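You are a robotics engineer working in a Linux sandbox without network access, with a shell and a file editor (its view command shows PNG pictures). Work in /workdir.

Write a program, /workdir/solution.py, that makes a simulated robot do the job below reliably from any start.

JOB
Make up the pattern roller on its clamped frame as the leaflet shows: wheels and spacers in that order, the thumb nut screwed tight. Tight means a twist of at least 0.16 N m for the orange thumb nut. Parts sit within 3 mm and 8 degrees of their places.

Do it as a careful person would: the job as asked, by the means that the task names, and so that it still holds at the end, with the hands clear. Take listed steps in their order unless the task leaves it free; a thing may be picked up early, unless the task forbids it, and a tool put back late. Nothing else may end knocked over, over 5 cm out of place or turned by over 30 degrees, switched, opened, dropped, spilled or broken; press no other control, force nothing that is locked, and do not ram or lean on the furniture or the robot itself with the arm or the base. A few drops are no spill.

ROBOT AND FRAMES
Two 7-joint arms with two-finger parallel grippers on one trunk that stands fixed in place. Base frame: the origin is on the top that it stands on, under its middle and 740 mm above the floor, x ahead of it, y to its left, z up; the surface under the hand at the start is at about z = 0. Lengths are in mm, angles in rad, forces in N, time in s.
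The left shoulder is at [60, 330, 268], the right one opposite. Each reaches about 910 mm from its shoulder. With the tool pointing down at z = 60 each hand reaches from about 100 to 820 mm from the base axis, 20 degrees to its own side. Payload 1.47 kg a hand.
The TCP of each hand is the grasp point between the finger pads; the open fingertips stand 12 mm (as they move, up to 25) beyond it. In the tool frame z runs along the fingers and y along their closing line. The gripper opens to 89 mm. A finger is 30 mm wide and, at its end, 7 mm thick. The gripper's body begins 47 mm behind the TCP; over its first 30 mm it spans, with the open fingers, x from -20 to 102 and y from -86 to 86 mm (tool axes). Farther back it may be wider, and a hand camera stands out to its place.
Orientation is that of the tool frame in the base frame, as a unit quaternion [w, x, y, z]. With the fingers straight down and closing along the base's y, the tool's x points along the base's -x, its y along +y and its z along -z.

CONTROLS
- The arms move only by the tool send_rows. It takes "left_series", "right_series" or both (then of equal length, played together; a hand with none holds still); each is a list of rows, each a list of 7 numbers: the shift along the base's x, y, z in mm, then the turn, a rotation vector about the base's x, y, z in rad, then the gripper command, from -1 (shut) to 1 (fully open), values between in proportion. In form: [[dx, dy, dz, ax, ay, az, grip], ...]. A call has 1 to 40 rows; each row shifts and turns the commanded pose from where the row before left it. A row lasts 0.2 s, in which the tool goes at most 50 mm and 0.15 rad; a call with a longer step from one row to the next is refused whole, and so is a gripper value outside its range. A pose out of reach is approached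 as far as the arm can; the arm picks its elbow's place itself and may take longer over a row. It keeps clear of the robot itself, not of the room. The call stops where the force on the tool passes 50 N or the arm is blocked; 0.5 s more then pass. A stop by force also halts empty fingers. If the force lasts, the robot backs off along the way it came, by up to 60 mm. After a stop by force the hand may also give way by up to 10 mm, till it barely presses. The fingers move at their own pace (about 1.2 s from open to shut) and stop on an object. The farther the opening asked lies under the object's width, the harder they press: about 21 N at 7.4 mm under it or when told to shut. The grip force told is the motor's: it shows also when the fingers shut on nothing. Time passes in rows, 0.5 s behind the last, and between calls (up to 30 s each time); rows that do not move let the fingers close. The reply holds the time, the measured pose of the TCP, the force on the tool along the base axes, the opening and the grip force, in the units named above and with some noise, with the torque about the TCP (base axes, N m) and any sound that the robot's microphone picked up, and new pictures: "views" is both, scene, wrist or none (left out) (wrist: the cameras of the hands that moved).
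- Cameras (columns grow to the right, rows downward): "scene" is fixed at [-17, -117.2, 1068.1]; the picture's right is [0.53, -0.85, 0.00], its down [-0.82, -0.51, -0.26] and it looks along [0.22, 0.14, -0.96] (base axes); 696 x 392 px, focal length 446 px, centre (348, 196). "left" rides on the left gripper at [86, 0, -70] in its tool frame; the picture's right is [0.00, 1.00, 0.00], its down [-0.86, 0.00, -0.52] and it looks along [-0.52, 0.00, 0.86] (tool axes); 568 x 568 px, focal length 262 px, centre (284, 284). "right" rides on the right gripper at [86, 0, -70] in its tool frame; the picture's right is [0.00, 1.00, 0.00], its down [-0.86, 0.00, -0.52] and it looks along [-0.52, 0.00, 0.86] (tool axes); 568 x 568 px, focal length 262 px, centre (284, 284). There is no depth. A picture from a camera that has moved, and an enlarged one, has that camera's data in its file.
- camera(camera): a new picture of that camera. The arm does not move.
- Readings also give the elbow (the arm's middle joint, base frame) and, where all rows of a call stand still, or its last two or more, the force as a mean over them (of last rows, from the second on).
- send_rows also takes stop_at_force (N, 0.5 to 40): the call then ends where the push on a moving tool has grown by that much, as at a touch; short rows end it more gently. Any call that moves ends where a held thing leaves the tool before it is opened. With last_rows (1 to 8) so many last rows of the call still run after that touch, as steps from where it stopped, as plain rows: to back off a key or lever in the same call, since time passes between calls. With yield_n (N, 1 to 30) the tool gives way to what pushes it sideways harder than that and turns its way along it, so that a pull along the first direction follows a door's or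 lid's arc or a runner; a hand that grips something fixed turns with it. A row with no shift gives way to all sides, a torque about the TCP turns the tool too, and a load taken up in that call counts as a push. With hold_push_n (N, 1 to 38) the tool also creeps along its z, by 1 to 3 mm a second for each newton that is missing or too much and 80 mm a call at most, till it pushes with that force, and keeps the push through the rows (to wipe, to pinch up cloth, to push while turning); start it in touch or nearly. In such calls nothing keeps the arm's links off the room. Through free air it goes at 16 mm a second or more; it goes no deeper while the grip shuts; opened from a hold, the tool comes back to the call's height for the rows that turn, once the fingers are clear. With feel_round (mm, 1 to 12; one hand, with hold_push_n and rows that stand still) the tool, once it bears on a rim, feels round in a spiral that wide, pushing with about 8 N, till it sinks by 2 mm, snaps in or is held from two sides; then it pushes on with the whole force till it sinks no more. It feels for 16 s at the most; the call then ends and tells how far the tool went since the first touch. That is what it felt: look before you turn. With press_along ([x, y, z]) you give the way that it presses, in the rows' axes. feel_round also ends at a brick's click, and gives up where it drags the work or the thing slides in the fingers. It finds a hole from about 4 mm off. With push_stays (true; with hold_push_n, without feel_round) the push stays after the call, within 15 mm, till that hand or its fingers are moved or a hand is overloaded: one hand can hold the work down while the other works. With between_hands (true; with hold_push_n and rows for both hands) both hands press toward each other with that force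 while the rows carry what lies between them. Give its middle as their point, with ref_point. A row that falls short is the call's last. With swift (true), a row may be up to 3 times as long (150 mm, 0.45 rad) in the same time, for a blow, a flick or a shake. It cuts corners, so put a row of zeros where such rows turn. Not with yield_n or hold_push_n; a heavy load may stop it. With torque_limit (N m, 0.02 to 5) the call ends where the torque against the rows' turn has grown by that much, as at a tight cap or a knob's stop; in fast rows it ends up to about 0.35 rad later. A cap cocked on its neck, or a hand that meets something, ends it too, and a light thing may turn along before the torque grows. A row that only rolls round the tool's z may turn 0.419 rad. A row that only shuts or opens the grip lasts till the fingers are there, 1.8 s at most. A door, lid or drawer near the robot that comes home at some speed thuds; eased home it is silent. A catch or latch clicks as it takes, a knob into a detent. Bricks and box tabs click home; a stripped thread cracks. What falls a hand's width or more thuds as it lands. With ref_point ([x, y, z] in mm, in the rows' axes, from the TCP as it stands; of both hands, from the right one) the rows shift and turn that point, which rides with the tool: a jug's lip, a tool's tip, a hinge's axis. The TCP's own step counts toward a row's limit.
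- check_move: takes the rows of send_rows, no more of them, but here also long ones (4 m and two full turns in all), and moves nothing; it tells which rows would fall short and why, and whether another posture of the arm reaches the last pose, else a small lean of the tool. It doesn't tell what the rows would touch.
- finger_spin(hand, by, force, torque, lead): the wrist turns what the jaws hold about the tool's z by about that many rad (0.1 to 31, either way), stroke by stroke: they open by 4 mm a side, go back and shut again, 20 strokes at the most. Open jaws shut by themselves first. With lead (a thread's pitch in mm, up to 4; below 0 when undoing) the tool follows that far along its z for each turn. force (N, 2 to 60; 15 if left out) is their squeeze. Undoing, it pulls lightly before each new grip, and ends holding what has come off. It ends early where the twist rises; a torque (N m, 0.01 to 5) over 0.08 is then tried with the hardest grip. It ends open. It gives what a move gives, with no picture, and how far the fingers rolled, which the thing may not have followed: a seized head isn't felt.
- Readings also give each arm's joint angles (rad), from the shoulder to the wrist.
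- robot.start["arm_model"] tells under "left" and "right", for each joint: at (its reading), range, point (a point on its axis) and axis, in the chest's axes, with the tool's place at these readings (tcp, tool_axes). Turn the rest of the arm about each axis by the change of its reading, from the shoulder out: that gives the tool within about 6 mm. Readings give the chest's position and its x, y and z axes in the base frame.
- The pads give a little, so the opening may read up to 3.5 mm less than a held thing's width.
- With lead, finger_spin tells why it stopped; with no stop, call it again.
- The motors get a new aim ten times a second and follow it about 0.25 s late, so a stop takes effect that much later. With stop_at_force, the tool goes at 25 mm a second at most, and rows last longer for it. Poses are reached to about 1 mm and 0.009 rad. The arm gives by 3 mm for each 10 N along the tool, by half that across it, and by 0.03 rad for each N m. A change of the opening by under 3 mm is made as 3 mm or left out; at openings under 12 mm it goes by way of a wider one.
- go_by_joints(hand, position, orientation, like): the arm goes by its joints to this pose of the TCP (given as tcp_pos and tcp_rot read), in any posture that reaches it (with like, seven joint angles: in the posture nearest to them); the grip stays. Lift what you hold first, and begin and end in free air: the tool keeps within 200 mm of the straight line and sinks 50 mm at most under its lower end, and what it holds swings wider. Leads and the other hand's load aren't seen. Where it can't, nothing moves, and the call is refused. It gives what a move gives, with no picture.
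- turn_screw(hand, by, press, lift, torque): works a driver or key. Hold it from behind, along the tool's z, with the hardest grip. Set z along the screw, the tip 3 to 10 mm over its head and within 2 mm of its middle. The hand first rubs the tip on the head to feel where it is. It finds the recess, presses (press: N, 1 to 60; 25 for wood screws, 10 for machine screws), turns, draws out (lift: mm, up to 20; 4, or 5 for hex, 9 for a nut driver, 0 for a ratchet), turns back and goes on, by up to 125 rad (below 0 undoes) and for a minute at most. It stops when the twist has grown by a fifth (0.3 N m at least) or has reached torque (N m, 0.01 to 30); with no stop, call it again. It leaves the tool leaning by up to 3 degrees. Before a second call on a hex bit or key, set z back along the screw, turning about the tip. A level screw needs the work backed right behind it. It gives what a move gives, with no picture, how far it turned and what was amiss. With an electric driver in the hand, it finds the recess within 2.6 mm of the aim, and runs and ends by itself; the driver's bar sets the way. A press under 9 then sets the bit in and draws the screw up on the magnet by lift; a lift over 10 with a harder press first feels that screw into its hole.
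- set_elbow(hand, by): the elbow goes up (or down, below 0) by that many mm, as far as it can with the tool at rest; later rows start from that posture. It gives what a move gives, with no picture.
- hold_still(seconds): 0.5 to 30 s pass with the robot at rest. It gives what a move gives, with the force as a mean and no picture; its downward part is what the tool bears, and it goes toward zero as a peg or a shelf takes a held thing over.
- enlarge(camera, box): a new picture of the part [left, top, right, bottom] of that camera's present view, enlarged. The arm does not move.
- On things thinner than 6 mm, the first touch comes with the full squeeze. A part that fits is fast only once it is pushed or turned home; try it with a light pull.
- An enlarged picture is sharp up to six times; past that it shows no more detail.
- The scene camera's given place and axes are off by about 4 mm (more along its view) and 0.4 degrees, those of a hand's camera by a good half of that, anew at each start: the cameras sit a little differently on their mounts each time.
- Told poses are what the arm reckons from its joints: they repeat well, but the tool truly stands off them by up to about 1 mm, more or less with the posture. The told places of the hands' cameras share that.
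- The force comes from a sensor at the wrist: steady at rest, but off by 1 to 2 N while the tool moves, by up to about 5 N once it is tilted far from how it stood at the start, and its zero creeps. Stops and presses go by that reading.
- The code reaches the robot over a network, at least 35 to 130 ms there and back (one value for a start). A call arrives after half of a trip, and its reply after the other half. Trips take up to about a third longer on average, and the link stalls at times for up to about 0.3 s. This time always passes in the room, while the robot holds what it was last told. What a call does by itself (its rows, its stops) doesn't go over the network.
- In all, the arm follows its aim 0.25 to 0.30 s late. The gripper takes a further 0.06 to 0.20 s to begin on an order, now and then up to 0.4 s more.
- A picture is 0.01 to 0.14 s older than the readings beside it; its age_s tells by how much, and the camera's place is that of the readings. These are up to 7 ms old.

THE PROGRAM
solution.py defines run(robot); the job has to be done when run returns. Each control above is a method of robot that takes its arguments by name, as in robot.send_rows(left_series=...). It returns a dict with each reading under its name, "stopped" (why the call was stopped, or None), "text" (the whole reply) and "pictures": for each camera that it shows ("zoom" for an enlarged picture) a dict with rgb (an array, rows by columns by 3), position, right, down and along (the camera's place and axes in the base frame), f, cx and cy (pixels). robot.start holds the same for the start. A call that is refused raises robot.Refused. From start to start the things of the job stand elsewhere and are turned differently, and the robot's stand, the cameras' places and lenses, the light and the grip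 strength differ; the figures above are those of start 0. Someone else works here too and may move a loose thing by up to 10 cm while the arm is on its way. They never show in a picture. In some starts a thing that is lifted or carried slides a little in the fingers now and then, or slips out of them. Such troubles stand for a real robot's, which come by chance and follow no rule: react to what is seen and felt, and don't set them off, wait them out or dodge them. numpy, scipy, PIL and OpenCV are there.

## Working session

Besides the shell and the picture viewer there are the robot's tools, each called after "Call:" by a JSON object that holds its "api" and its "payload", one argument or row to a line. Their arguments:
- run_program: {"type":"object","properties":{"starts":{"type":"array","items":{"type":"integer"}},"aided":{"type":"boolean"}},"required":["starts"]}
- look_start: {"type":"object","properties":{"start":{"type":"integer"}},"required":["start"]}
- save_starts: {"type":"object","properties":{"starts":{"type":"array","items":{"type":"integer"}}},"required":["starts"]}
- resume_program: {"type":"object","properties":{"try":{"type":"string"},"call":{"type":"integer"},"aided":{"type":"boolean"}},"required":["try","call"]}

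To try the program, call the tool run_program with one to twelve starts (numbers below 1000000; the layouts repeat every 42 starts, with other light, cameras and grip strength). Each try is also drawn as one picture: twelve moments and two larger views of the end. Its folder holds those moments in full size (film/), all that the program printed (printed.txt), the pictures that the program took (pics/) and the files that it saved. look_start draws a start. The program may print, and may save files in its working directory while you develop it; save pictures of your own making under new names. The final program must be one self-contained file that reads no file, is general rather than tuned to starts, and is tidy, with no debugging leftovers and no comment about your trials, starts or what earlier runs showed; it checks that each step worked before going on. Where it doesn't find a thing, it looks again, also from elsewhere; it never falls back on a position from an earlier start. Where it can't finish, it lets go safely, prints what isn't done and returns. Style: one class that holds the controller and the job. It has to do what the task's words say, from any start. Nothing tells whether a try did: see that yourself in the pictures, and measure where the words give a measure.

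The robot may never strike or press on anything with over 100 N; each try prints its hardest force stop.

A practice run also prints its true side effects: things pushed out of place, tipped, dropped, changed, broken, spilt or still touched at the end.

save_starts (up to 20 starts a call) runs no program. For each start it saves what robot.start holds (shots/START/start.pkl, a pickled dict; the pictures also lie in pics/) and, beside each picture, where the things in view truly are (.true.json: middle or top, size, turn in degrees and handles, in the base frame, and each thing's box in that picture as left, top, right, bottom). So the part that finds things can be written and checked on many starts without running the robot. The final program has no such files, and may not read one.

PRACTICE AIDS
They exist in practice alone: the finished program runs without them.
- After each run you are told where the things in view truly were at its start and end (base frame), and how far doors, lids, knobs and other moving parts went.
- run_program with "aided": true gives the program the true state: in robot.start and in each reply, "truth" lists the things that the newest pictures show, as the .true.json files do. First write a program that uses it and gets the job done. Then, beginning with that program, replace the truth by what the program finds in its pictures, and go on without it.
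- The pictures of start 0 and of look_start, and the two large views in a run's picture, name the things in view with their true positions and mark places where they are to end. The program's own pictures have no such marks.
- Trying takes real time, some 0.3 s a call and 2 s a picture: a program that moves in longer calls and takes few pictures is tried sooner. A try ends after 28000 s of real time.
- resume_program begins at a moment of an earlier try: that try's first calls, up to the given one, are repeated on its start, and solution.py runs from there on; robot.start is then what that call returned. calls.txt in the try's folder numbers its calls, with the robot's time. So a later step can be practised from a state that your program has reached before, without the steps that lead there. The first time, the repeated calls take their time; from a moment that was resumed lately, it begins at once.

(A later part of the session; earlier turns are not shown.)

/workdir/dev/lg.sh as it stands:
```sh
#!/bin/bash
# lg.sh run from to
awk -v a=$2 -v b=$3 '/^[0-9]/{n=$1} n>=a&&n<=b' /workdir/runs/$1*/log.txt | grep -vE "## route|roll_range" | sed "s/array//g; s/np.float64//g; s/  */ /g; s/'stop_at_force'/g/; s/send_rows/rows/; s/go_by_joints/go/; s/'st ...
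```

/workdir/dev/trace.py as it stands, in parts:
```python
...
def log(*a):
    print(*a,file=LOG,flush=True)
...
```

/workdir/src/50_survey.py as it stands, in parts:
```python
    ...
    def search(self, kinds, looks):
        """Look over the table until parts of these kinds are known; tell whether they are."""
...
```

```bash
cd /workdir; dev/lg.sh 021_start5 60 110 260
```

```text
60 74.0 rows l {g: 5.0} [ -0.6 -0.58 -16.44 0. ] -> [334.6 510.5 34.9] F [0.3, 0.2, 0.1] Tz 0.0 w 77.9 0.1 
61 75.2 rows l {g: 5.0} [ 0.3 0.32 -9.99 0. ] -> [334.5 511.2 24.7] F [0.1, -0.1, 0.3] Tz 0.0 w 77.9 0.0 
62 77.3 rows l {} [0. 0. 0. 0.] -> [334.6 511.3 25. ] F [0.1, 0.4, 0.4] Tz -0.01 w 51.5 26.9 
63 80.5 rows l {g: 15.0} [ 0.3 -0.48 64.91 0. ] -> [334.6 510.8 90.2] F [0.1, 0.0, -0.3] Tz 0.0 w 51.5 26.5 
## pick [] True 0.3s
64 81.8 go l {} 0.01 -> [396. 459.7 170.4] F [0.2, 0.1, 0.1] Tz -0.01 w 51.5 26.5 
65 83.7 go l {} 0.01 -> [312.7 225.2 227.5] F [0.2, 0.2, -0.1] Tz -0.01 w 51.5 26.9 
66 enlarge {'camera': 'left', 'box': [187, 249, 385, 447]} {'2.87 times; it has an f, cx and cy of its own': ''}
## find_part ['green'] (([313.37, 227.98, 201.22]), ([ 0. , -0.01, 1. ]), 0.71, 'guess', ([312.7 , 225.19, 202.8 ]), [([313.0, 226.0, 212.0], 1)]) 0.3s
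## inspect_load ['left'] (True, namespace(kind='green', foot=([-2.71, 0. , 26.29]), tilt=(0.0037930241325267082))) 0.3s
67 85.4 rows l {g: 8.0} [ 2.45 -4.6 -17.2 -0. ] -> [316. 220.1 209.8] F [0.1, 0.2, -0.1] Tz 0.0 w 51.5 26.6 
68 86.7 rows l {g: 8.0} [ -0.85 0.5 -10.5 0.01] -> [314.8 221.4 198.7] F [0.1, 0.4, 0.0] Tz 0.0 w 51.5 27.1 
69 87.7 rows l {g: 8.0} [ 0.35 -0.8 -6.4 -0. ] -> [315.2 220. 193. ] F [0.3, 0.2, -0.2] Tz 0.0 w 51.5 26.8 
70 88.8 rows l {g: 9.0} [ -0.05 0.6 -14.7 -0. ] -> [315.2 220.1 190.7] F [0.0, 0.5, 0.4] Tz -0.01 w 51.5 26.7 { row 3 (left hand): the force on the tool changed by as much as was asked; the commanded pose now lies on the row's line, as far along as the tool go
71 97.7 rows l {'hold_push_n': 7, 'feel_round': 5, 'press_along': [0, 0, -1]} [0. 0. 0. 0.] -> [314.4 222.1 115.4] F [0.3, -0.1, 0.2] Tz -0.01 w 51.5 26.7 { row 5 (left hand): it sank and bears again, or is held from two sides; the commanded pose is now the me
## slip_on ['left'] True 0.4s
72 98.5 rows l {g: 5.0} [0. 0. 0. 0.] -> [314.5 222.1 115.4] F [0.0, -0.1, 0.1] Tz 0.0 w 51.5 26.6 
73 99.7 rows l {} [0. 0. 0. 0.] -> [314.5 222.1 115.4] F [0.2, 0.4, 0.0] Tz 0.0 w 71.6 0.0 
74 104.9 rows l {g: 15.0} [ 0. 0. 111.6 0. ] -> [314.4 222.2 228.6] F [0.5, 0.2, -0.3] Tz -0.01 w 71.6 0.0 
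75 105.8 go l {} 0.01 -> [313.3 225.1 227. ] F [0.2, 0.3, 0.1] Tz 0.0 w 71.6 0.0 
76 enlarge {'camera': 'left', 'box': [237, 177, 327, 267]} {'6.31 times; it has an f, cx and cy of its own': ''}
## find_part ['green'] (([314.83, 223.79, 29.43]), ([0., 0., 1.]), 0.64, 'guess', ([315.15, 223.2 , 31. ]), [([314.0, 223.0, 41.0], 0)]) 0.2s
## height_on_axle ['left', 'green'] 29.434869947787234 0.3s
== checkpoint 76 add ('spacer',)
## plan_grasp [] right cost 1.7 False at [271.94 254.52 0. ] tilt -0.09 lean 0.00 head 2.13 open 38.0 q [ 1.37 0.75 -0.15 1.37 0.04 1.09 -0.89] 2.2s
77 109.6 go l {} 0.01 -> [367.4 271. 350. ] F [-0.2, 0.3, -0.1] Tz -0.01 w 71.6 0.0 
78 111.0 go l {} 0.0 -> [383.1 332. 463.8] F [0.6, 0.2, 0.0] Tz -0.01 w 71.6 0.1 
79 112.3 go l {} 0.02 -> [360.4 392.5 560.2] F [0.4, 0.3, -0.1] Tz -0.01 w 71.6 0.0 
80 113.6 go l {} 0.01 -> [307.8 434.7 630.3] F [0.3, 0.1, 0.1] Tz -0.01 w 71.6 0.0 
81 115.0 rows r {} [0. 0. 0. 0.] -> [ 322.9 -383.3 630.1] F [0.2, 0.0, 0.0] Tz -0.01 w 38.0 0.1 
82 117.0 go r {} 0.02 -> [511.5 -44.7 460.6] F [-0.1, -0.1, -0.1] Tz -0.02 w 38.0 0.1 
83 118.8 go r {} 0.01 -> [259.1 311.6 198.9] F [0.0, 0.2, -0.3] Tz -0.02 w 38.0 0.1 
84 120.7 go r {} 0.05 -> [262.6 269.2 89.8] F [0.1, 0.0, -0.3] Tz -0.01 w 38.0 0.1 
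85 camera {'camera': 'right'} {'taken': ''}
## note_parts [] ('right', 'spacer(273,255)~7 spacer(357,426)~9 nut(315,93)~9 red(187,275)~9 yellow(404,200)~15 blue(567,358)~16 spacer(160,-43)~20', 769) 0.0s
86 enlarge {'camera': 'right', 'box': [243, 242, 333, 332]} {'6.31 times; it has an f, cx and cy of its own': ''}
## find_part ['spacer'] (([272.62, 256.92, 0. ]), ([0., 0., 1.]), 0.73, 'guess', ([272.8 , 255.34, 0. ]), [([357.0, 426.0, 6.0], 0), ([273.0, 256.0, 6.0], 0), ([169.0, -44.0, 6.0], 0)]) 0.3s
87 124.2 rows r {g: 5.0} [ 1.96 0.51 -37.11 0. ] -> [264.6 269.9 51.6] F [0.0, -0.2, -0.2] Tz 0.0 w 38.0 0.2 
88 125.5 rows r {g: 5.0} [ 0.47 -0.99 -13.87 -0. ] -> [265.2 269.5 37.9] F [0.0, -0.1, -0.1] Tz -0.01 w 38.0 0.0 
89 126.6 rows r {g: 5.0} [ 0.17 -1.08 -9.14 -0. ] -> [264.7 268.5 28.6] F [0.0, -0.1, -0.4] Tz -0.01 w 38.0 0.1 
90 128.0 rows r {} [0. 0. 0. 0.] -> [264.8 268.5 29.4] F [0.5, 0.1, 0.7] Tz -0.01 w 23.8 27.3 
91 131.0 rows r {g: 15.0} [-1.46 3.14 59.19 -0. ] -> [263.7 271.9 88.1] F [0.1, -0.1, -0.4] Tz -0.01 w 23.8 27.4 
## pick [] True 0.8s
92 enlarge {'camera': 'right', 'box': [232, 299, 342, 409]} {'5.16 times; it has an f, cx and cy of its own': ''}
## find_part ['spacer'] (([270.7 , 261.18, 59.71]), ([-0. , 0.01, 1. ]), 0.74, 'guess', ([271.07, 260.09, 59.45]), [([357.0, 426.0, 6.0], 0), ([271.0, 260.0, 64.0], 0), ([169.0, -44.0, 6.0], 0)]) 0.3s
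## inspect_load ['right'] (True, namespace(kind='spacer', foot=([-10.86, 0. , 29.56]), tilt=(-0.08174667135646135))) 0.3s
## plan_grasp [] right cost 2.5 True at [ 20. 160. 0.] tilt 0.00 lean 0.00 head 2.23 open 50.0 q [ 1.65 0.26 -0. 2.13 0. 0.75 -0.57] 0.8s
## plan_grasp [] right cost 2.6 True at [-40. 200. 0.] tilt 0.00 lean 0.00 head 2.88 open 50.0 q [ 1.1 0.52 0.74 1.92 -0.44 0.88 -0.82] 0.7s
## plan_grasp [] left cost 1.1 True at [-80. 140. 0.] tilt 0.00 lean 0.00 head -2.23 open 50.0 q [-2.21 -0.64 0. 3.02 0. 0.76 0.02] 0.5s
## plan_relay ['right'] right cost 0.4 at [-80. 140. 0.] tilt -0.08 lean 0.00 head 1.57 open 38.0 q [ 1.05 0.5 0.88 1.98 -0.44 0.95 0.58] 2.3s
93 enlarge {'camera': 'right', 'box': [232, 298, 342, 408]} {'5.16 times; it has an f, cx and cy of its own': ''}
## find_part ['spacer'] (([270.72, 261.12, 59.5 ]), ([-0. , 0.01, 1. ]), 0.73, 'guess', ([270.77, 260.56, 59.58]), [([357.0, 426.0, 6.0], 0), ([271.0, 260.0, 64.0], 0), ([169.0, -44.0, 6.0], 0)]) 0.3s
## inspect_load ['right'] (True, namespace(kind='spacer', foot=([-10.61, 0. , 29.58]), tilt=(-0.07774926280934333))) 0.3s
## plan_grasp [] right cost 2.5 True at [ 20. 160. 0.] tilt 0.00 lean 0.00 head 2.23 open 50.0 q [ 1.65 0.26 -0. 2.13 0. 0.75 -0.57] 0.7s
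## plan_grasp [] right cost 2.6 True at [-40. 200. 0.] tilt 0.00 lean 0.00 head 2.88 open 50.0 q [ 1.1 0.52 0.74 1.92 -0.44 0.88 -0.82] 0.7s
## plan_grasp [] left cost 1.1 True at [-80. 140. 0.] tilt 0.00 lean 0.00 head -2.23 open 50.0 q [-2.21 -0.64 0. 3.02 0. 0.76 0.02] 0.5s
## plan_relay ['right'] right cost 0.4 at [-80. 140. 0.] tilt -0.08 lean 0.00 head 1.57 open 38.0 q [ 1.05 0.5 0.88 1.99 -0.44 0.95 0.58] 2.2s
94 enlarge {'camera': 'right', 'box': [232, 298, 342, 408]} {'5.16 times; it has an f, cx and cy of its own': ''}
## find_part ['spacer'] (([270.77, 261.09, 59.47]), ([-0.01, 0.01, 1. ]), 0.73, 'guess', ([270.64, 260.77, 59.54]), [([357.0, 426.0, 6.0], 0), ([271.0, 260.0, 64.0], 0), ([169.0, -44.0, 6.0], 0)]) 0.3s
## inspect_load ['right'] (True, namespace(kind='spacer', foot=([-10.51, 0. , 29.61]), tilt=(-0.07475771337295077))) 0.4s
## plan_grasp [] right cost 2.5 True at [ 20. 160. 0.] tilt 0.00 lean 0.00 head 2.23 open 50.0 q [ 1.65 0.26 -0. 2.13 0. 0.75 -0.57] 0.9s
## plan_grasp [] right cost 2.6 True at [-40. 200. 0.] tilt 0.00 lean 0.00 head 2.88 open 50.0 q [ 1.1 0.52 0.74 1.92 -0.44 0.88 -0.82] 0.8s
## plan_grasp [] left cost 1.1 True at [-80. 140. 0.] tilt 0.00 lean 0.00 head -2.23 open 50.0 q [-2.21 -0.64 0. 3.02 0. 0.76 0.02] 0.6s
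## plan_relay ['right'] right cost 0.4 at [-80. 140. 0.] tilt -0.07 lean 0.00 head 1.57 open 38.0 q [ 1.05 0.49 0.88 1.99 -0.44 0.94 0.58] 2.5s
95 158.3 go r {} 0.01 -> [221.9 158.5 172.5] F [0.1, -0.1, -0.2] Tz -0.02 w 23.8 27.7 
96 160.0 go r {} 0.08 -> [150.1 19.1 173.3] F [0.1, -0.1, -0.5] Tz -0.02 w 23.8 27.9 
97 161.6 go r {} 0.03 -> [ 77.1 93.5 117.7] F [0.0, -0.1, -0.4] Tz -0.01 w 23.8 28.5 
98 163.1 go r {} 0.01 -> [-80.3 153.4 94.2] F [0.0, 0.0, -0.2] Tz -0.01 w 23.8 27.6 
99 165.9 rows r {g: 4.0} [ 0.3 -0.71 -53.46 -0. ] -> [-80. 151.1 40.2] F [0.1, -0.1, -0.1] Tz -0.02 w 23.8 28.0 
100 167.4 rows r {g: 3.0} [ 0. 1.59 -14.46 -0. ] -> [-80.4 152.8 29.4] F [-0.1, 0.3, 0.3] Tz -0.01 w 23.8 27.3 { row 3 (right hand): the force on the tool changed by as much as was asked; the commanded pose now lies on the row's line, as far along as the tool 
101 168.7 rows r {} [0. 0. 0. 0.] -> [-80.4 152.8 29.3] F [-0.1, 0.2, -0.1] Tz -0.01 w 38.0 0.1 
102 171.9 rows r {g: 15.0} [ 0.4 -0.11 64.44 -0. ] -> [-80.2 152.5 94.4] F [0.2, 0.1, -0.4] Tz -0.02 w 38.0 0.1 
## plan_grasp [] left cost 0.4 True at [356.68 426.15 0. ] tilt 0.00 lean 0.00 head 0.26 open 50.0 q [ 0.31 -0.29 0. 2.78 0. 0.66 0.05] 0.1s
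## pick RAISED RuntimeError('the right arm found no free way')
103 179.2 rows r {} [0. 0. 0. 0.] -> [-80.2 152.4 94.2] F [0.1, 0.1, -0.4] Tz -0.02 w 44.9 0.2 
## plan_grasp [] left cost 0.4 True at [356.68 426.15 0. ] tilt 0.00 lean 0.00 head 1.18 open 50.0 q [ 0.31 -0.29 0. 2.78 0. 0.66 -0.86] 0.1s
## pick RAISED RuntimeError('the right arm found no free way')
## plan_grasp [] left cost 0.5 True at [356.68 426.15 0. ] tilt 0.00 lean 0.00 head -0.65 open 50.0 q [ 0.31 -0.29 0. 2.78 0. 0.66 0.97] 0.1s
## pick RAISED RuntimeError('the right arm found no free way')
## plan_grasp [] left cost 0.5 True at [356.68 426.15 0. ] tilt 0.00 lean 0.00 head 2.09 open 50.0 q [ 0.31 -0.29 0. 2.78 0. 0.66 -1.78] 0.1s
## pick RAISED RuntimeError('the right arm found no free way')
```

View /workdir/runs/021_start5/film.png

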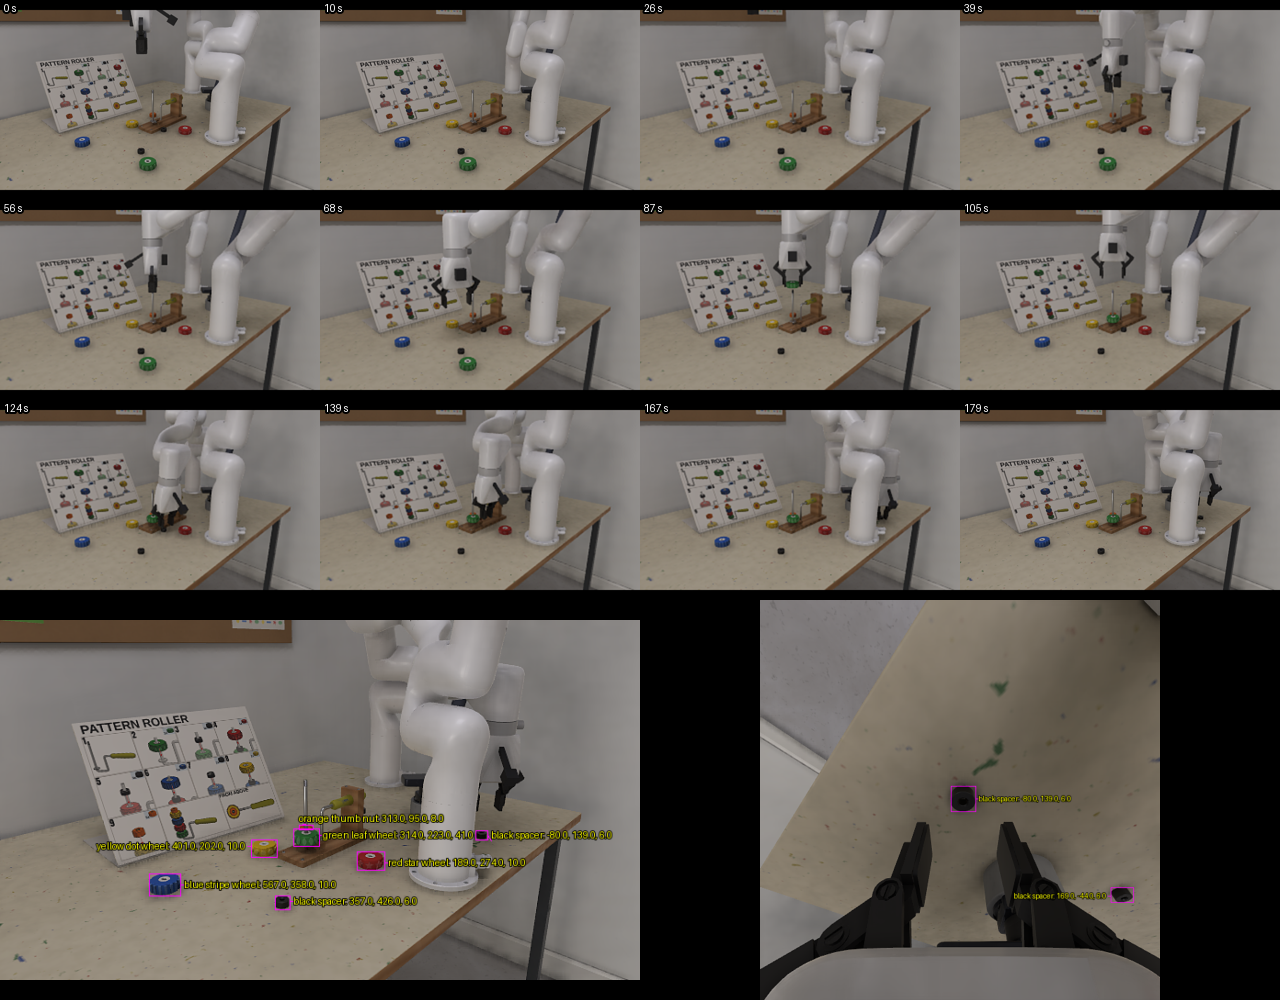

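```bash
cd /workdir; cat > dev/sm.py <<'EOF'
import sys,re,glob,numpy as np
for pat in sys.argv[1:]:
  for d in sorted(glob.glob(f'/workdir/runs/{pat}*')):
    print('=====',d.split('/')[-1]);n=0;routes=0
    for l in open(d+'/log.txt'):
        l=re.sub(r' +',' ',l.replace('array','').replace('np.float64','')).strip()
        m=re.match(r'(\d+) ',l)
        if m: n=int(m.group(1))
        show=False
        f=re.search(r' F \[([^\]]*)\]',l)
        if f and np.linalg.norm(eval(f.group(1)))>8: show=True
        if any(k in l for k in('RAISED','REFUSED','out of reach','finger_spin','plan_relay','feel_twist','feel_round','sound','pick [] False','] False','(False')) : show=True
        if 'feel_round' in l and 'sank' in l: show=False
        if 'plan_grasp' in l and 'False' in l: show=True
        if l.startswith('## route') and 'None' in l: routes+=1
        if 'height_on_axle' in l and 'None' in l: show=True
        if 'stopped' in l and not any(k in l for k in("'stop_at_force': 9.0","'stop_at_force': 4.0","'stop_at_force': 3.0",'feel_round')): show=True
        if l.startswith('## find_part'):
            s=re.search(r'\), ([\d.]+), .guess',l)
            if s and float(s.group(1))<0.55: show=True
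        if show: print(n,l.replace("'stop_at_force'",'g').replace("'stopped': 'stopped in",'').replace('the force on the tool changed by as much as was asked; the commanded pose now lies on','F').replace("hand out of reach, approached as far as the arm can",'SHORT')[:230])
    print('calls',n,'failed routes',routes)
EOF
python3 dev/sm.py 021_start37 021_start28 021_start12
```

```text
===== 021_start37
105 105 151.4 send_rows r {g: 5.0} [ 0. 0. -58.4 0. ] -> [164.9 179.7 173.5] F [0.6, 1.1, -0.6] Tz -0.01 w 24.0 28.1 {'stopped': "stopped in row 3 (right hand): F the row's line, as far along as the tool got", 'stopped in row 3 (right
163 163 249.8 send_rows r {g: 5.0} [ 0. 0. -58.7 0. ] -> [164.9 178.5 139.3] F [-0.5, 2.0, -0.3] Tz -0.02 w 24.0 28.0 {'stopped': "stopped in row 10 (right hand): F the row's line, as far along as the tool got", 'stopped in row 10 (ri
189 189 go_by_joints REFUSED it found no way there; nothing moved
204 ## plan_grasp [] left cost 2.7 False at [193.08 -21.01 0. ] tilt -0.54 lean 0.00 head -1.19 open 38.0 q [-1.18 0.44 -0.03 1.81 0. 1.44 -0.02] 1.8s
217 ## plan_relay ['left'] left cost 0.0 at [300. -60. 0.] tilt -0.52 lean 0.00 head -1.05 open 38.0 q [-1.06 0.55 0.04 1.67 -0.01 1.45 0.03] 0.2s
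244 244 386.9 send_rows r {g: 5.0} [ 0. 0. -39.31 0. ] -> [165.2 179. 163.9] F [-0.5, 1.7, 0.1] Tz -0.02 w 24.0 27.6 {'stopped': "stopped in row 5 (right hand): F the row's line, as far along as the tool got", 'stopped in row 5 (right
304 304 547.6 finger_spin r {'by': 31.0, 'lead': 1.25, 'torque': 0.22399999999999998} -> [165.2 179.5 181.1] F [0.1, 0.3, 0.3] Tz -0.02 w 45.1 0.1 {'fingers rolled': 18.326, 'strokes': 7}
305 305 612.1 finger_spin r {'by': 30.93417280828796, 'lead': 1.25, 'torque': 0.22399999999999998} -> [165.1 179.7 177.8] F [-0.2, 0.4, 0.3] Tz -0.02 w 45.1 0.0 {'fingers rolled': 15.708, 'strokes': 6}
306 306 637.5 finger_spin r {'by': 15.226172808287961, 'lead': 1.25, 'torque': 0.22399999999999998} -> [164.7 179.4 177.7] F [-0.3, 0.1, 0.5] Tz -0.01 w 45.6 0.1 {'stopped': 'the twist at the wrist rose to the torque asked for', 'fing
308 ## feel_twist ['right'] 0.33 0.0s
calls 318 failed routes 0
===== 021_start28
33 ## plan_grasp [] right cost 0.4 False at [ 53.75 187.39 0. ] tilt -0.15 lean 0.00 head -0.93 open 66.0 q [ 1.17 0.31 0.39 2.15 -0.04 0.59 2.51] 5.2s
44 ## plan_relay ['right'] right cost 0.7 at [-80. 180. 0.] tilt -0.14 lean 0.00 head 3.14 open 66.0 q [ 0.97 0.72 1.09 1.87 -0.86 1.14 -0.71] 1.1s
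95 95 158.4 send_rows r {g: 5.0} [ 0. 0. -60.9 0. ] -> [165.1 181.8 174.8] F [-0.2, -0.3, 0.1] Tz 0.0 w 24.0 28.0 {'stopped': "stopped in row 3 (right hand): F the row's line, as far along as the tool got", 'stopped in row 3 (right h
100 ## find_part ['spacer'] (([165.84, 181.32, 52.51]), ([0., 0., 1.]), 0.54, 'guess', ([165.1 , 180.82, 51. ]), [([169.0, 504.0, 6.0], 0), ([165.0, 180.0, 57.0], 0), ([135.0, -179.0, 6.0], 0)]) 0.3s
163 163 go_by_joints REFUSED it found no way there; nothing moved
173 173 279.7 send_rows l {g: 5.0} [ 0. 0. -61.1 0. ] -> [164.6 179.9 175.6] F [-0.3, 0.3, 0.6] Tz 0.01 w 23.6 28.0 {'stopped': "stopped in row 3 (left hand): F the row's line, as far along as the tool got", 'stopped in row 3 (left ha
223 223 go_by_joints REFUSED it found no way there; nothing moved
293 293 544.5 finger_spin r {'by': 31.0, 'lead': 1.25, 'torque': 0.22399999999999998} -> [164.7 180.6 179.9] F [-0.6, -0.2, 0.0] Tz 0.0 w 45.2 0.1 {'fingers rolled': 18.326, 'strokes': 7}
294 294 608.6 finger_spin r {'by': 30.93417280828796, 'lead': 1.25, 'torque': 0.22399999999999998} -> [164.2 181. 177.5] F [-0.3, -0.1, 0.1] Tz -0.01 w 45.2 0.1 {'fingers rolled': 15.708, 'strokes': 6}
295 295 634.5 finger_spin r {'by': 15.226172808287961, 'lead': 1.25, 'torque': 0.22399999999999998} -> [164.2 180.1 176.7] F [-0.5, -0.1, 0.1] Tz -0.01 w 45.6 0.1 {'stopped': 'the twist at the wrist rose to the torque asked for', 'fin
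297 ## feel_twist ['right'] 0.25 0.0s
calls 305 failed routes 4
===== 021_start12
32 ## plan_grasp [] left cost 0.4 False at [ 95.55 -186.18 0. ] tilt 0.09 lean 0.00 head -2.72 open 66.0 q [-1.14 0.34 -0.34 2.07 0.04 0.72 1.23] 5.0s
45 ## plan_relay ['left'] left cost 0.3 at [240. -20. 0.] tilt 0.10 lean 0.00 head -1.05 open 66.0 q [-1.02 -0.09 -0.08 2.6 -0. 0.53 -0.05] 2.0s
96 96 160.8 send_rows l {g: 5.0} [ 0. 0. -59. 0.] -> [ 200.2 -179.7 177.9] F [0.4, 0.3, 0.0] Tz 0.0 w 24.0 23.5 {'stopped': "stopped in row 2 (left hand): F the row's line, as far along as the tool got", 'stopped in row 2 (left hand)
124 ## plan_grasp [] left cost 1.1 False at [ 82.85 -52.9 0. ] tilt -0.38 lean 0.00 head -1.39 open 38.0 q [-1.29 0.29 -0.21 2.08 0.02 1.15 -0.12] 2.0s
135 ## plan_relay ['left'] left cost 0.1 at [240. -20. 0.] tilt -0.37 lean 0.00 head -1.05 open 38.0 q [-0.98 0.23 -0.11 2.12 0.01 1.15 -0.05] 1.0s
157 157 260.6 send_rows l {g: 9.0} [ -0.7 -0.34 -13.73 -0. ] -> [ 200.5 -180.4 187.8] F [1.0, 2.7, 7.6] Tz 0.0 w 24.0 23.6
159 159 264.8 send_rows l {g: 5.0} [ 0. 0. -59.6 0. ] -> [ 199.9 -177.9 178. ] F [0.5, 0.1, 0.0] Tz 0.0 w 23.7 23.9 {'stopped': "stopped in row 2 (left hand): F the row's line, as far along as the tool got", 'stopped in row 2 (left ha
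231 231 368.5 send_rows r {g: 5.0} [ 0. 0. -38.7 0. ] -> [ 201.9 -180.1 142.4] F [-0.3, -0.1, 0.4] Tz 0.02 w 24.0 23.9 {'stopped': "stopped in row 8 (right hand): F the row's line, as far along as the tool got", 'stopped in row 8 (rig
236 ## plan_grasp [] right cost 0.8 False at [116.58 8.01 0. ] tilt -0.34 lean 0.00 head 0.75 open 66.0 q [ 0.07 0.29 1.21 2.33 -0.11 1.01 0.63] 2.8s
247 ## plan_relay ['right'] right cost 0.2 at [200. 0. 0.] tilt -0.32 lean 0.00 head 1.05 open 66.0 q [ 0.71 0.12 0.44 2.27 -0.02 1.08 0.12] 0.1s
320 ## find_part ['nut'] (([ 200.09, -179.07, 156.61]), ([0., 0., 1.]), 0.5, 'guess', ([ 199.93, -179.83, 152.2 ]), [([201.0, -180.0, 164.0], 0)]) 0.3s
324 324 582.1 finger_spin l {'by': 31.0, 'lead': 1.25, 'torque': 0.22399999999999998} -> [ 199.8 -179.7 180.1] F [0.2, -0.3, 0.1] Tz 0.02 w 45.1 0.0 {'fingers rolled': 18.5, 'strokes': 7}
325 325 645.5 finger_spin l {'by': 30.76017280828796, 'lead': 1.25, 'torque': 0.22399999999999998} -> [ 200.3 -180.1 177.5] F [-0.4, -0.3, 0.4] Tz 0.02 w 45.1 0.1 {'fingers rolled': 16.232, 'strokes': 6}
326 326 670.5 finger_spin l {'by': 14.528172808287962, 'lead': 1.25, 'torque': 0.22399999999999998} -> [ 200.7 -180.3 176.7] F [0.0, 0.1, 0.0] Tz 0.01 w 45.1 0.0 {'stopped': 'the twist at the wrist rose to the torque asked for', 'fing
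328 ## feel_twist ['left'] 0.31 0.0s
333 ## find_part ['nut'] (([ 199.99, -179.1 , 149.36]), ([0., 0., 1.]), 0.51, 'guess', ([ 199.93, -179.83, 152.2 ]), [([201.0, -180.0, 157.0], 0)]) 0.3s
calls 336 failed routes 4
```

```bash
cd /workdir; dev/lg.sh 021_start37 185 194 150; echo; dev/lg.sh 021_start28 159 168 150; echo;  dev/lg.sh 021_start28 219 228 150; dev/lg.sh 021_start37 296 312 250
```

```text
185 286.3 rows l {} [0. 0. 0. 0.] -> [192.2 432.4 25.8] F [0.2, -0.2, 0.5] Tz 0.01 w 51.6 27.3 
186 289.8 rows l {g: 15.0} [ 0.17 -0.13 64.11 0. ] -> [192.2 432.4 89.2] F [0.2, -0.3, 0.0] Tz 0.0 w 51.6 27.2 
## pick [] True 0.9s
187 291.3 go l {} 0.03 -> [190.2 453.2 183.9] F [0.0, -0.5, 0.1] Tz 0.0 w 51.6 27.2 
188 292.9 go l {} 0.01 -> [415.8 409.4 264.2] F [0.8, -0.7, -0.9] Tz 0.1 w 51.6 27.1 
189 go REFUSED it found no way there; nothing moved
190 294.4 go l {} 0.06 -> [461.4 322.8 355. ] F [0.1, 0.0, -0.7] Tz 0.01 w 51.6 27.5 
191 295.6 go l {} 0.01 -> [439.6 215.5 419.6] F [-0.1, 0.5, -0.5] Tz -0.03 w 51.6 26.8 
192 297.4 go l {} 0.02 -> [292.1 75.9 368.8] F [0.0, 0.6, -0.1] Tz -0.01 w 51.6 27.2 
193 299.1 go l {} 0.01 -> [168.2 180.3 226.3] F [-0.2, -0.6, -0.1] Tz 0.01 w 51.6 27.0 
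194 enlarge {'camera': 'left', 'box': [183, 250, 377, 443]} {'2.93 times; it has an f, cx and cy of its own': ''}
## find_part ['blue'] (([166.91, 181.12, 199.45]), ([ 0.02, -0.03, 1. ]), 0.66, 'guess', ([167.99, 180.49, 200.7 ]), [([168.0, 179.0, 211.0], 0)]) 0.3
## inspect_load ['left'] (True, namespace(kind='blue', foot=([-0.86, 0. , 26.22]), tilt=(0.01983617493492209))) 0.3s

159 259.2 rows l {g: 5.0} [ 0.53 -0.8 -9.48 0. ] -> [169.5 503. 27.2] F [0.3, 0.1, 0.7] Tz 0.0 w 50.0 0.0 
160 260.9 rows l {} [0. 0. 0. 0.] -> [169.4 502.9 27.1] F [0.2, 0.0, 0.9] Tz 0.0 w 23.6 28.5 
161 264.4 rows l {g: 15.0} [-0.47 0.5 65.42 -0.01] -> [169.2 503. 93.5] F [-0.4, 0.3, 0.3] Tz 0.0 w 23.6 27.6 
## pick [] True 0.5s
162 266.1 go l {} 0.03 -> [399.6 507.8 260.5] F [0.1, 0.6, 1.6] Tz -0.07 w 23.6 28.1 
163 go REFUSED it found no way there; nothing moved
164 267.7 go l {} 0.05 -> [441.2 432.2 387.8] F [-0.3, 0.7, 2.0] Tz -0.08 w 23.6 27.9 
165 269.0 go l {} 0.01 -> [422.4 314.9 472.3] F [-0.4, 0.8, 1.9] Tz -0.08 w 23.6 27.9 
166 270.8 go l {} 0.01 -> [292.7 116. 405.5] F [-0.2, 0.7, 0.6] Tz -0.06 w 23.6 28.0 
167 272.5 go l {} 0.01 -> [163.6 178.3 226.8] F [0.4, 0.3, 0.3] Tz 0.0 w 23.6 28.8 
168 enlarge {'camera': 'left', 'box': [230, 282, 350, 401]} {'4.73 times; it has an f, cx and cy of its own': ''}
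## find_part ['spacer'] (([164.73, 178.07, 198.44]), ([ 0.02, -0.01, 1. ]), 0.79, 'guess', ([163.98, 177.86, 199.6 ]), [([165.0, 178.0, 205.0], 0), ([
## inspect_load ['left'] (True, namespace(kind='spacer', foot=([ 0.87, 0. , 27.78]), tilt=(0.00856742379047567))) 0.3s

219 359.3 rows r {} [0. 0. 0. 0.] -> [ 135.5 -178.1 27.3] F [-0.3, -0.1, 0.1] Tz 0.0 w 23.6 27.6 
220 362.7 rows r {g: 15.0} [-0.13 -0.04 65.22 0. ] -> [ 135.6 -178.1 93.4] F [-0.3, -0.1, -0.1] Tz 0.0 w 23.6 27.8 
## pick [] True 0.4s
221 364.0 go r {} 0.08 -> [ 252.7 -210.3 155.8] F [-0.8, 0.9, 0.1] Tz -0.04 w 23.6 27.7 
222 365.5 go r {} 0.07 -> [329.9 33.6 239.2] F [1.3, 1.3, 0.8] Tz -0.01 w 23.6 28.0 
223 go REFUSED it found no way there; nothing moved
224 366.9 go r {} 0.03 -> [304.3 135.7 289. ] F [1.3, 0.4, 0.8] Tz 0.12 w 23.6 27.9 
225 368.2 go r {} 0.01 -> [248.4 208.9 317.9] F [1.5, 0.6, 0.7] Tz 0.17 w 23.6 27.8 
226 369.9 go r {} 0.11 -> [144.8 246.4 285.4] F [1.1, -0.5, 0.2] Tz 0.08 w 23.6 27.5 
227 371.5 go r {} 0.03 -> [163.6 178.2 226.7] F [-0.3, 0.2, -0.2] Tz 0.0 w 23.6 27.8 
228 enlarge {'camera': 'right', 'box': [216, 280, 335, 398]} {'4.77 times; it has an f, cx and cy of its own': ''}
## find_part ['spacer'] (([163.67, 177.88, 198.52]), ([0.01, 0.02, 1. ]), 0.82, 'guess', ([163.54, 178.39, 199.3 ]), [([165.0, 180.0, 89.0], 0), ([165
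## inspect_load ['right'] (True, namespace(kind='spacer', foot=([-0.01, 0. , 27.79]), tilt=(0.01098093573759311))) 0.3s
296 473.6 go r {} 0.05 -> [167.9 180. 227.4] F [-0.1, 0.2, 0.2] Tz -0.02 w 45.9 0.0 
297 enlarge {'camera': 'right', 'box': [229, 242, 325, 337]} {'5.92 times; it has an f, cx and cy of its own': ''}
## find_part ['nut'] (([165.52, 180.16, 157.28]), ([0., 0., 1.]), 0.66, 'guess', ([165.35, 179.48, 155. ]), [([165.0, 180.0, 164.0], 0)]) 0.3s
## height_on_axle ['right', 'nut'] 157.2801819670948 0.4s
== checkpoint 297 tighten ()
## spinning_room ['left'] -1.0585422288810649 0.0s
## spinning_room ['right'] 8.0 0.0s
298 475.0 go r {} 0.05 -> [167.9 180. 227.3] F [-0.2, 0.1, 0.3] Tz -0.02 w 45.9 0.0 
299 475.9 go r {} 0.05 -> [167.9 180. 227.3] F [-0.1, 0.0, 0.4] Tz -0.01 w 45.9 0.0 
300 enlarge {'camera': 'right', 'box': [231, 239, 326, 334]} {'5.98 times; it has an f, cx and cy of its own': ''}
## find_part ['nut'] (([165.54, 180.16, 157.31]), ([0., 0., 1.]), 0.67, 'guess', ([165.35, 179.48, 152.2 ]), [([165.0, 180.0, 164.0], 0)]) 0.3s
## height_on_axle ['right', 'nut'] 157.30665294790643 0.3s
301 477.2 rows r {} [0. 0. 0. 0.] -> [167.9 180. 227.3] F [-0.1, 0.1, 0.3] Tz -0.02 w 45.9 0.1 
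302 478.0 go r {} 0.05 -> [168. 180. 227.3] F [-0.3, -0.1, 0.4] Tz -0.02 w 45.9 0.1 
303 480.5 rows r {g: 5.0} [ -2.65 -0.52 -42.99 0. ] -> [165.5 179. 183.7] F [0.1, 0.4, 0.2] Tz -0.02 w 45.9 0.1 
304 547.6 finger_spin r {'by': 31.0, 'lead': 1.25, 'torque': 0.22399999999999998} -> [165.2 179.5 181.1] F [0.1, 0.3, 0.3] Tz -0.02 w 45.1 0.1 {'fingers rolled': 18.326, 'strokes': 7}
305 612.1 finger_spin r {'by': 30.93417280828796, 'lead': 1.25, 'torque': 0.22399999999999998} -> [165.1 179.7 177.8] F [-0.2, 0.4, 0.3] Tz -0.02 w 45.1 0.0 {'fingers rolled': 15.708, 'strokes': 6}
306 637.5 finger_spin r {'by': 15.226172808287961, 'lead': 1.25, 'torque': 0.22399999999999998} -> [164.7 179.4 177.7] F [-0.3, 0.1, 0.5] Tz -0.01 w 45.6 0.1 {'stopped': 'the twist at the wrist rose to the torque asked for', 'fingers rolled': 2.321, 
## spin_nut ['right'] True 0.1s
307 638.9 rows r {} [0. 0. 0. 0.] -> [164.7 179.4 177.8] F [-0.4, 0.2, 0.5] Tz -0.02 w 30.8 27.9 
308 640.2 rows r {} [ 0. 0. 0. -0.02] -> [164.7 179.4 177.8] F [-0.1, -0.1, 0.3] Tz 0.32 w 30.8 28.2 
## feel_twist ['right'] 0.33 0.0s
309 641.5 rows r {} [0. 0. 0. 0.] -> [164.7 179.4 177.8] F [-0.3, 0.0, 0.5] Tz -0.02 w 45.6 0.0 
310 644.1 rows r {g: 15.0} [ 0. 0. 49.2 0. ] -> [165. 179.1 226.7] F [-0.3, 0.4, 0.4] Tz -0.02 w 45.6 0.0 
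311 646.2 go r {} 0.07 -> [168.4 179.6 227.5] F [-0.5, 0.4, 0.6] Tz -0.03 w 45.6 0.1 
312 647.1 go r {} 0.07 -> [168.3 179.6 227.1] F [-0.4, 0.2, 0.3] Tz -0.02 w 45.6 0.0 
```

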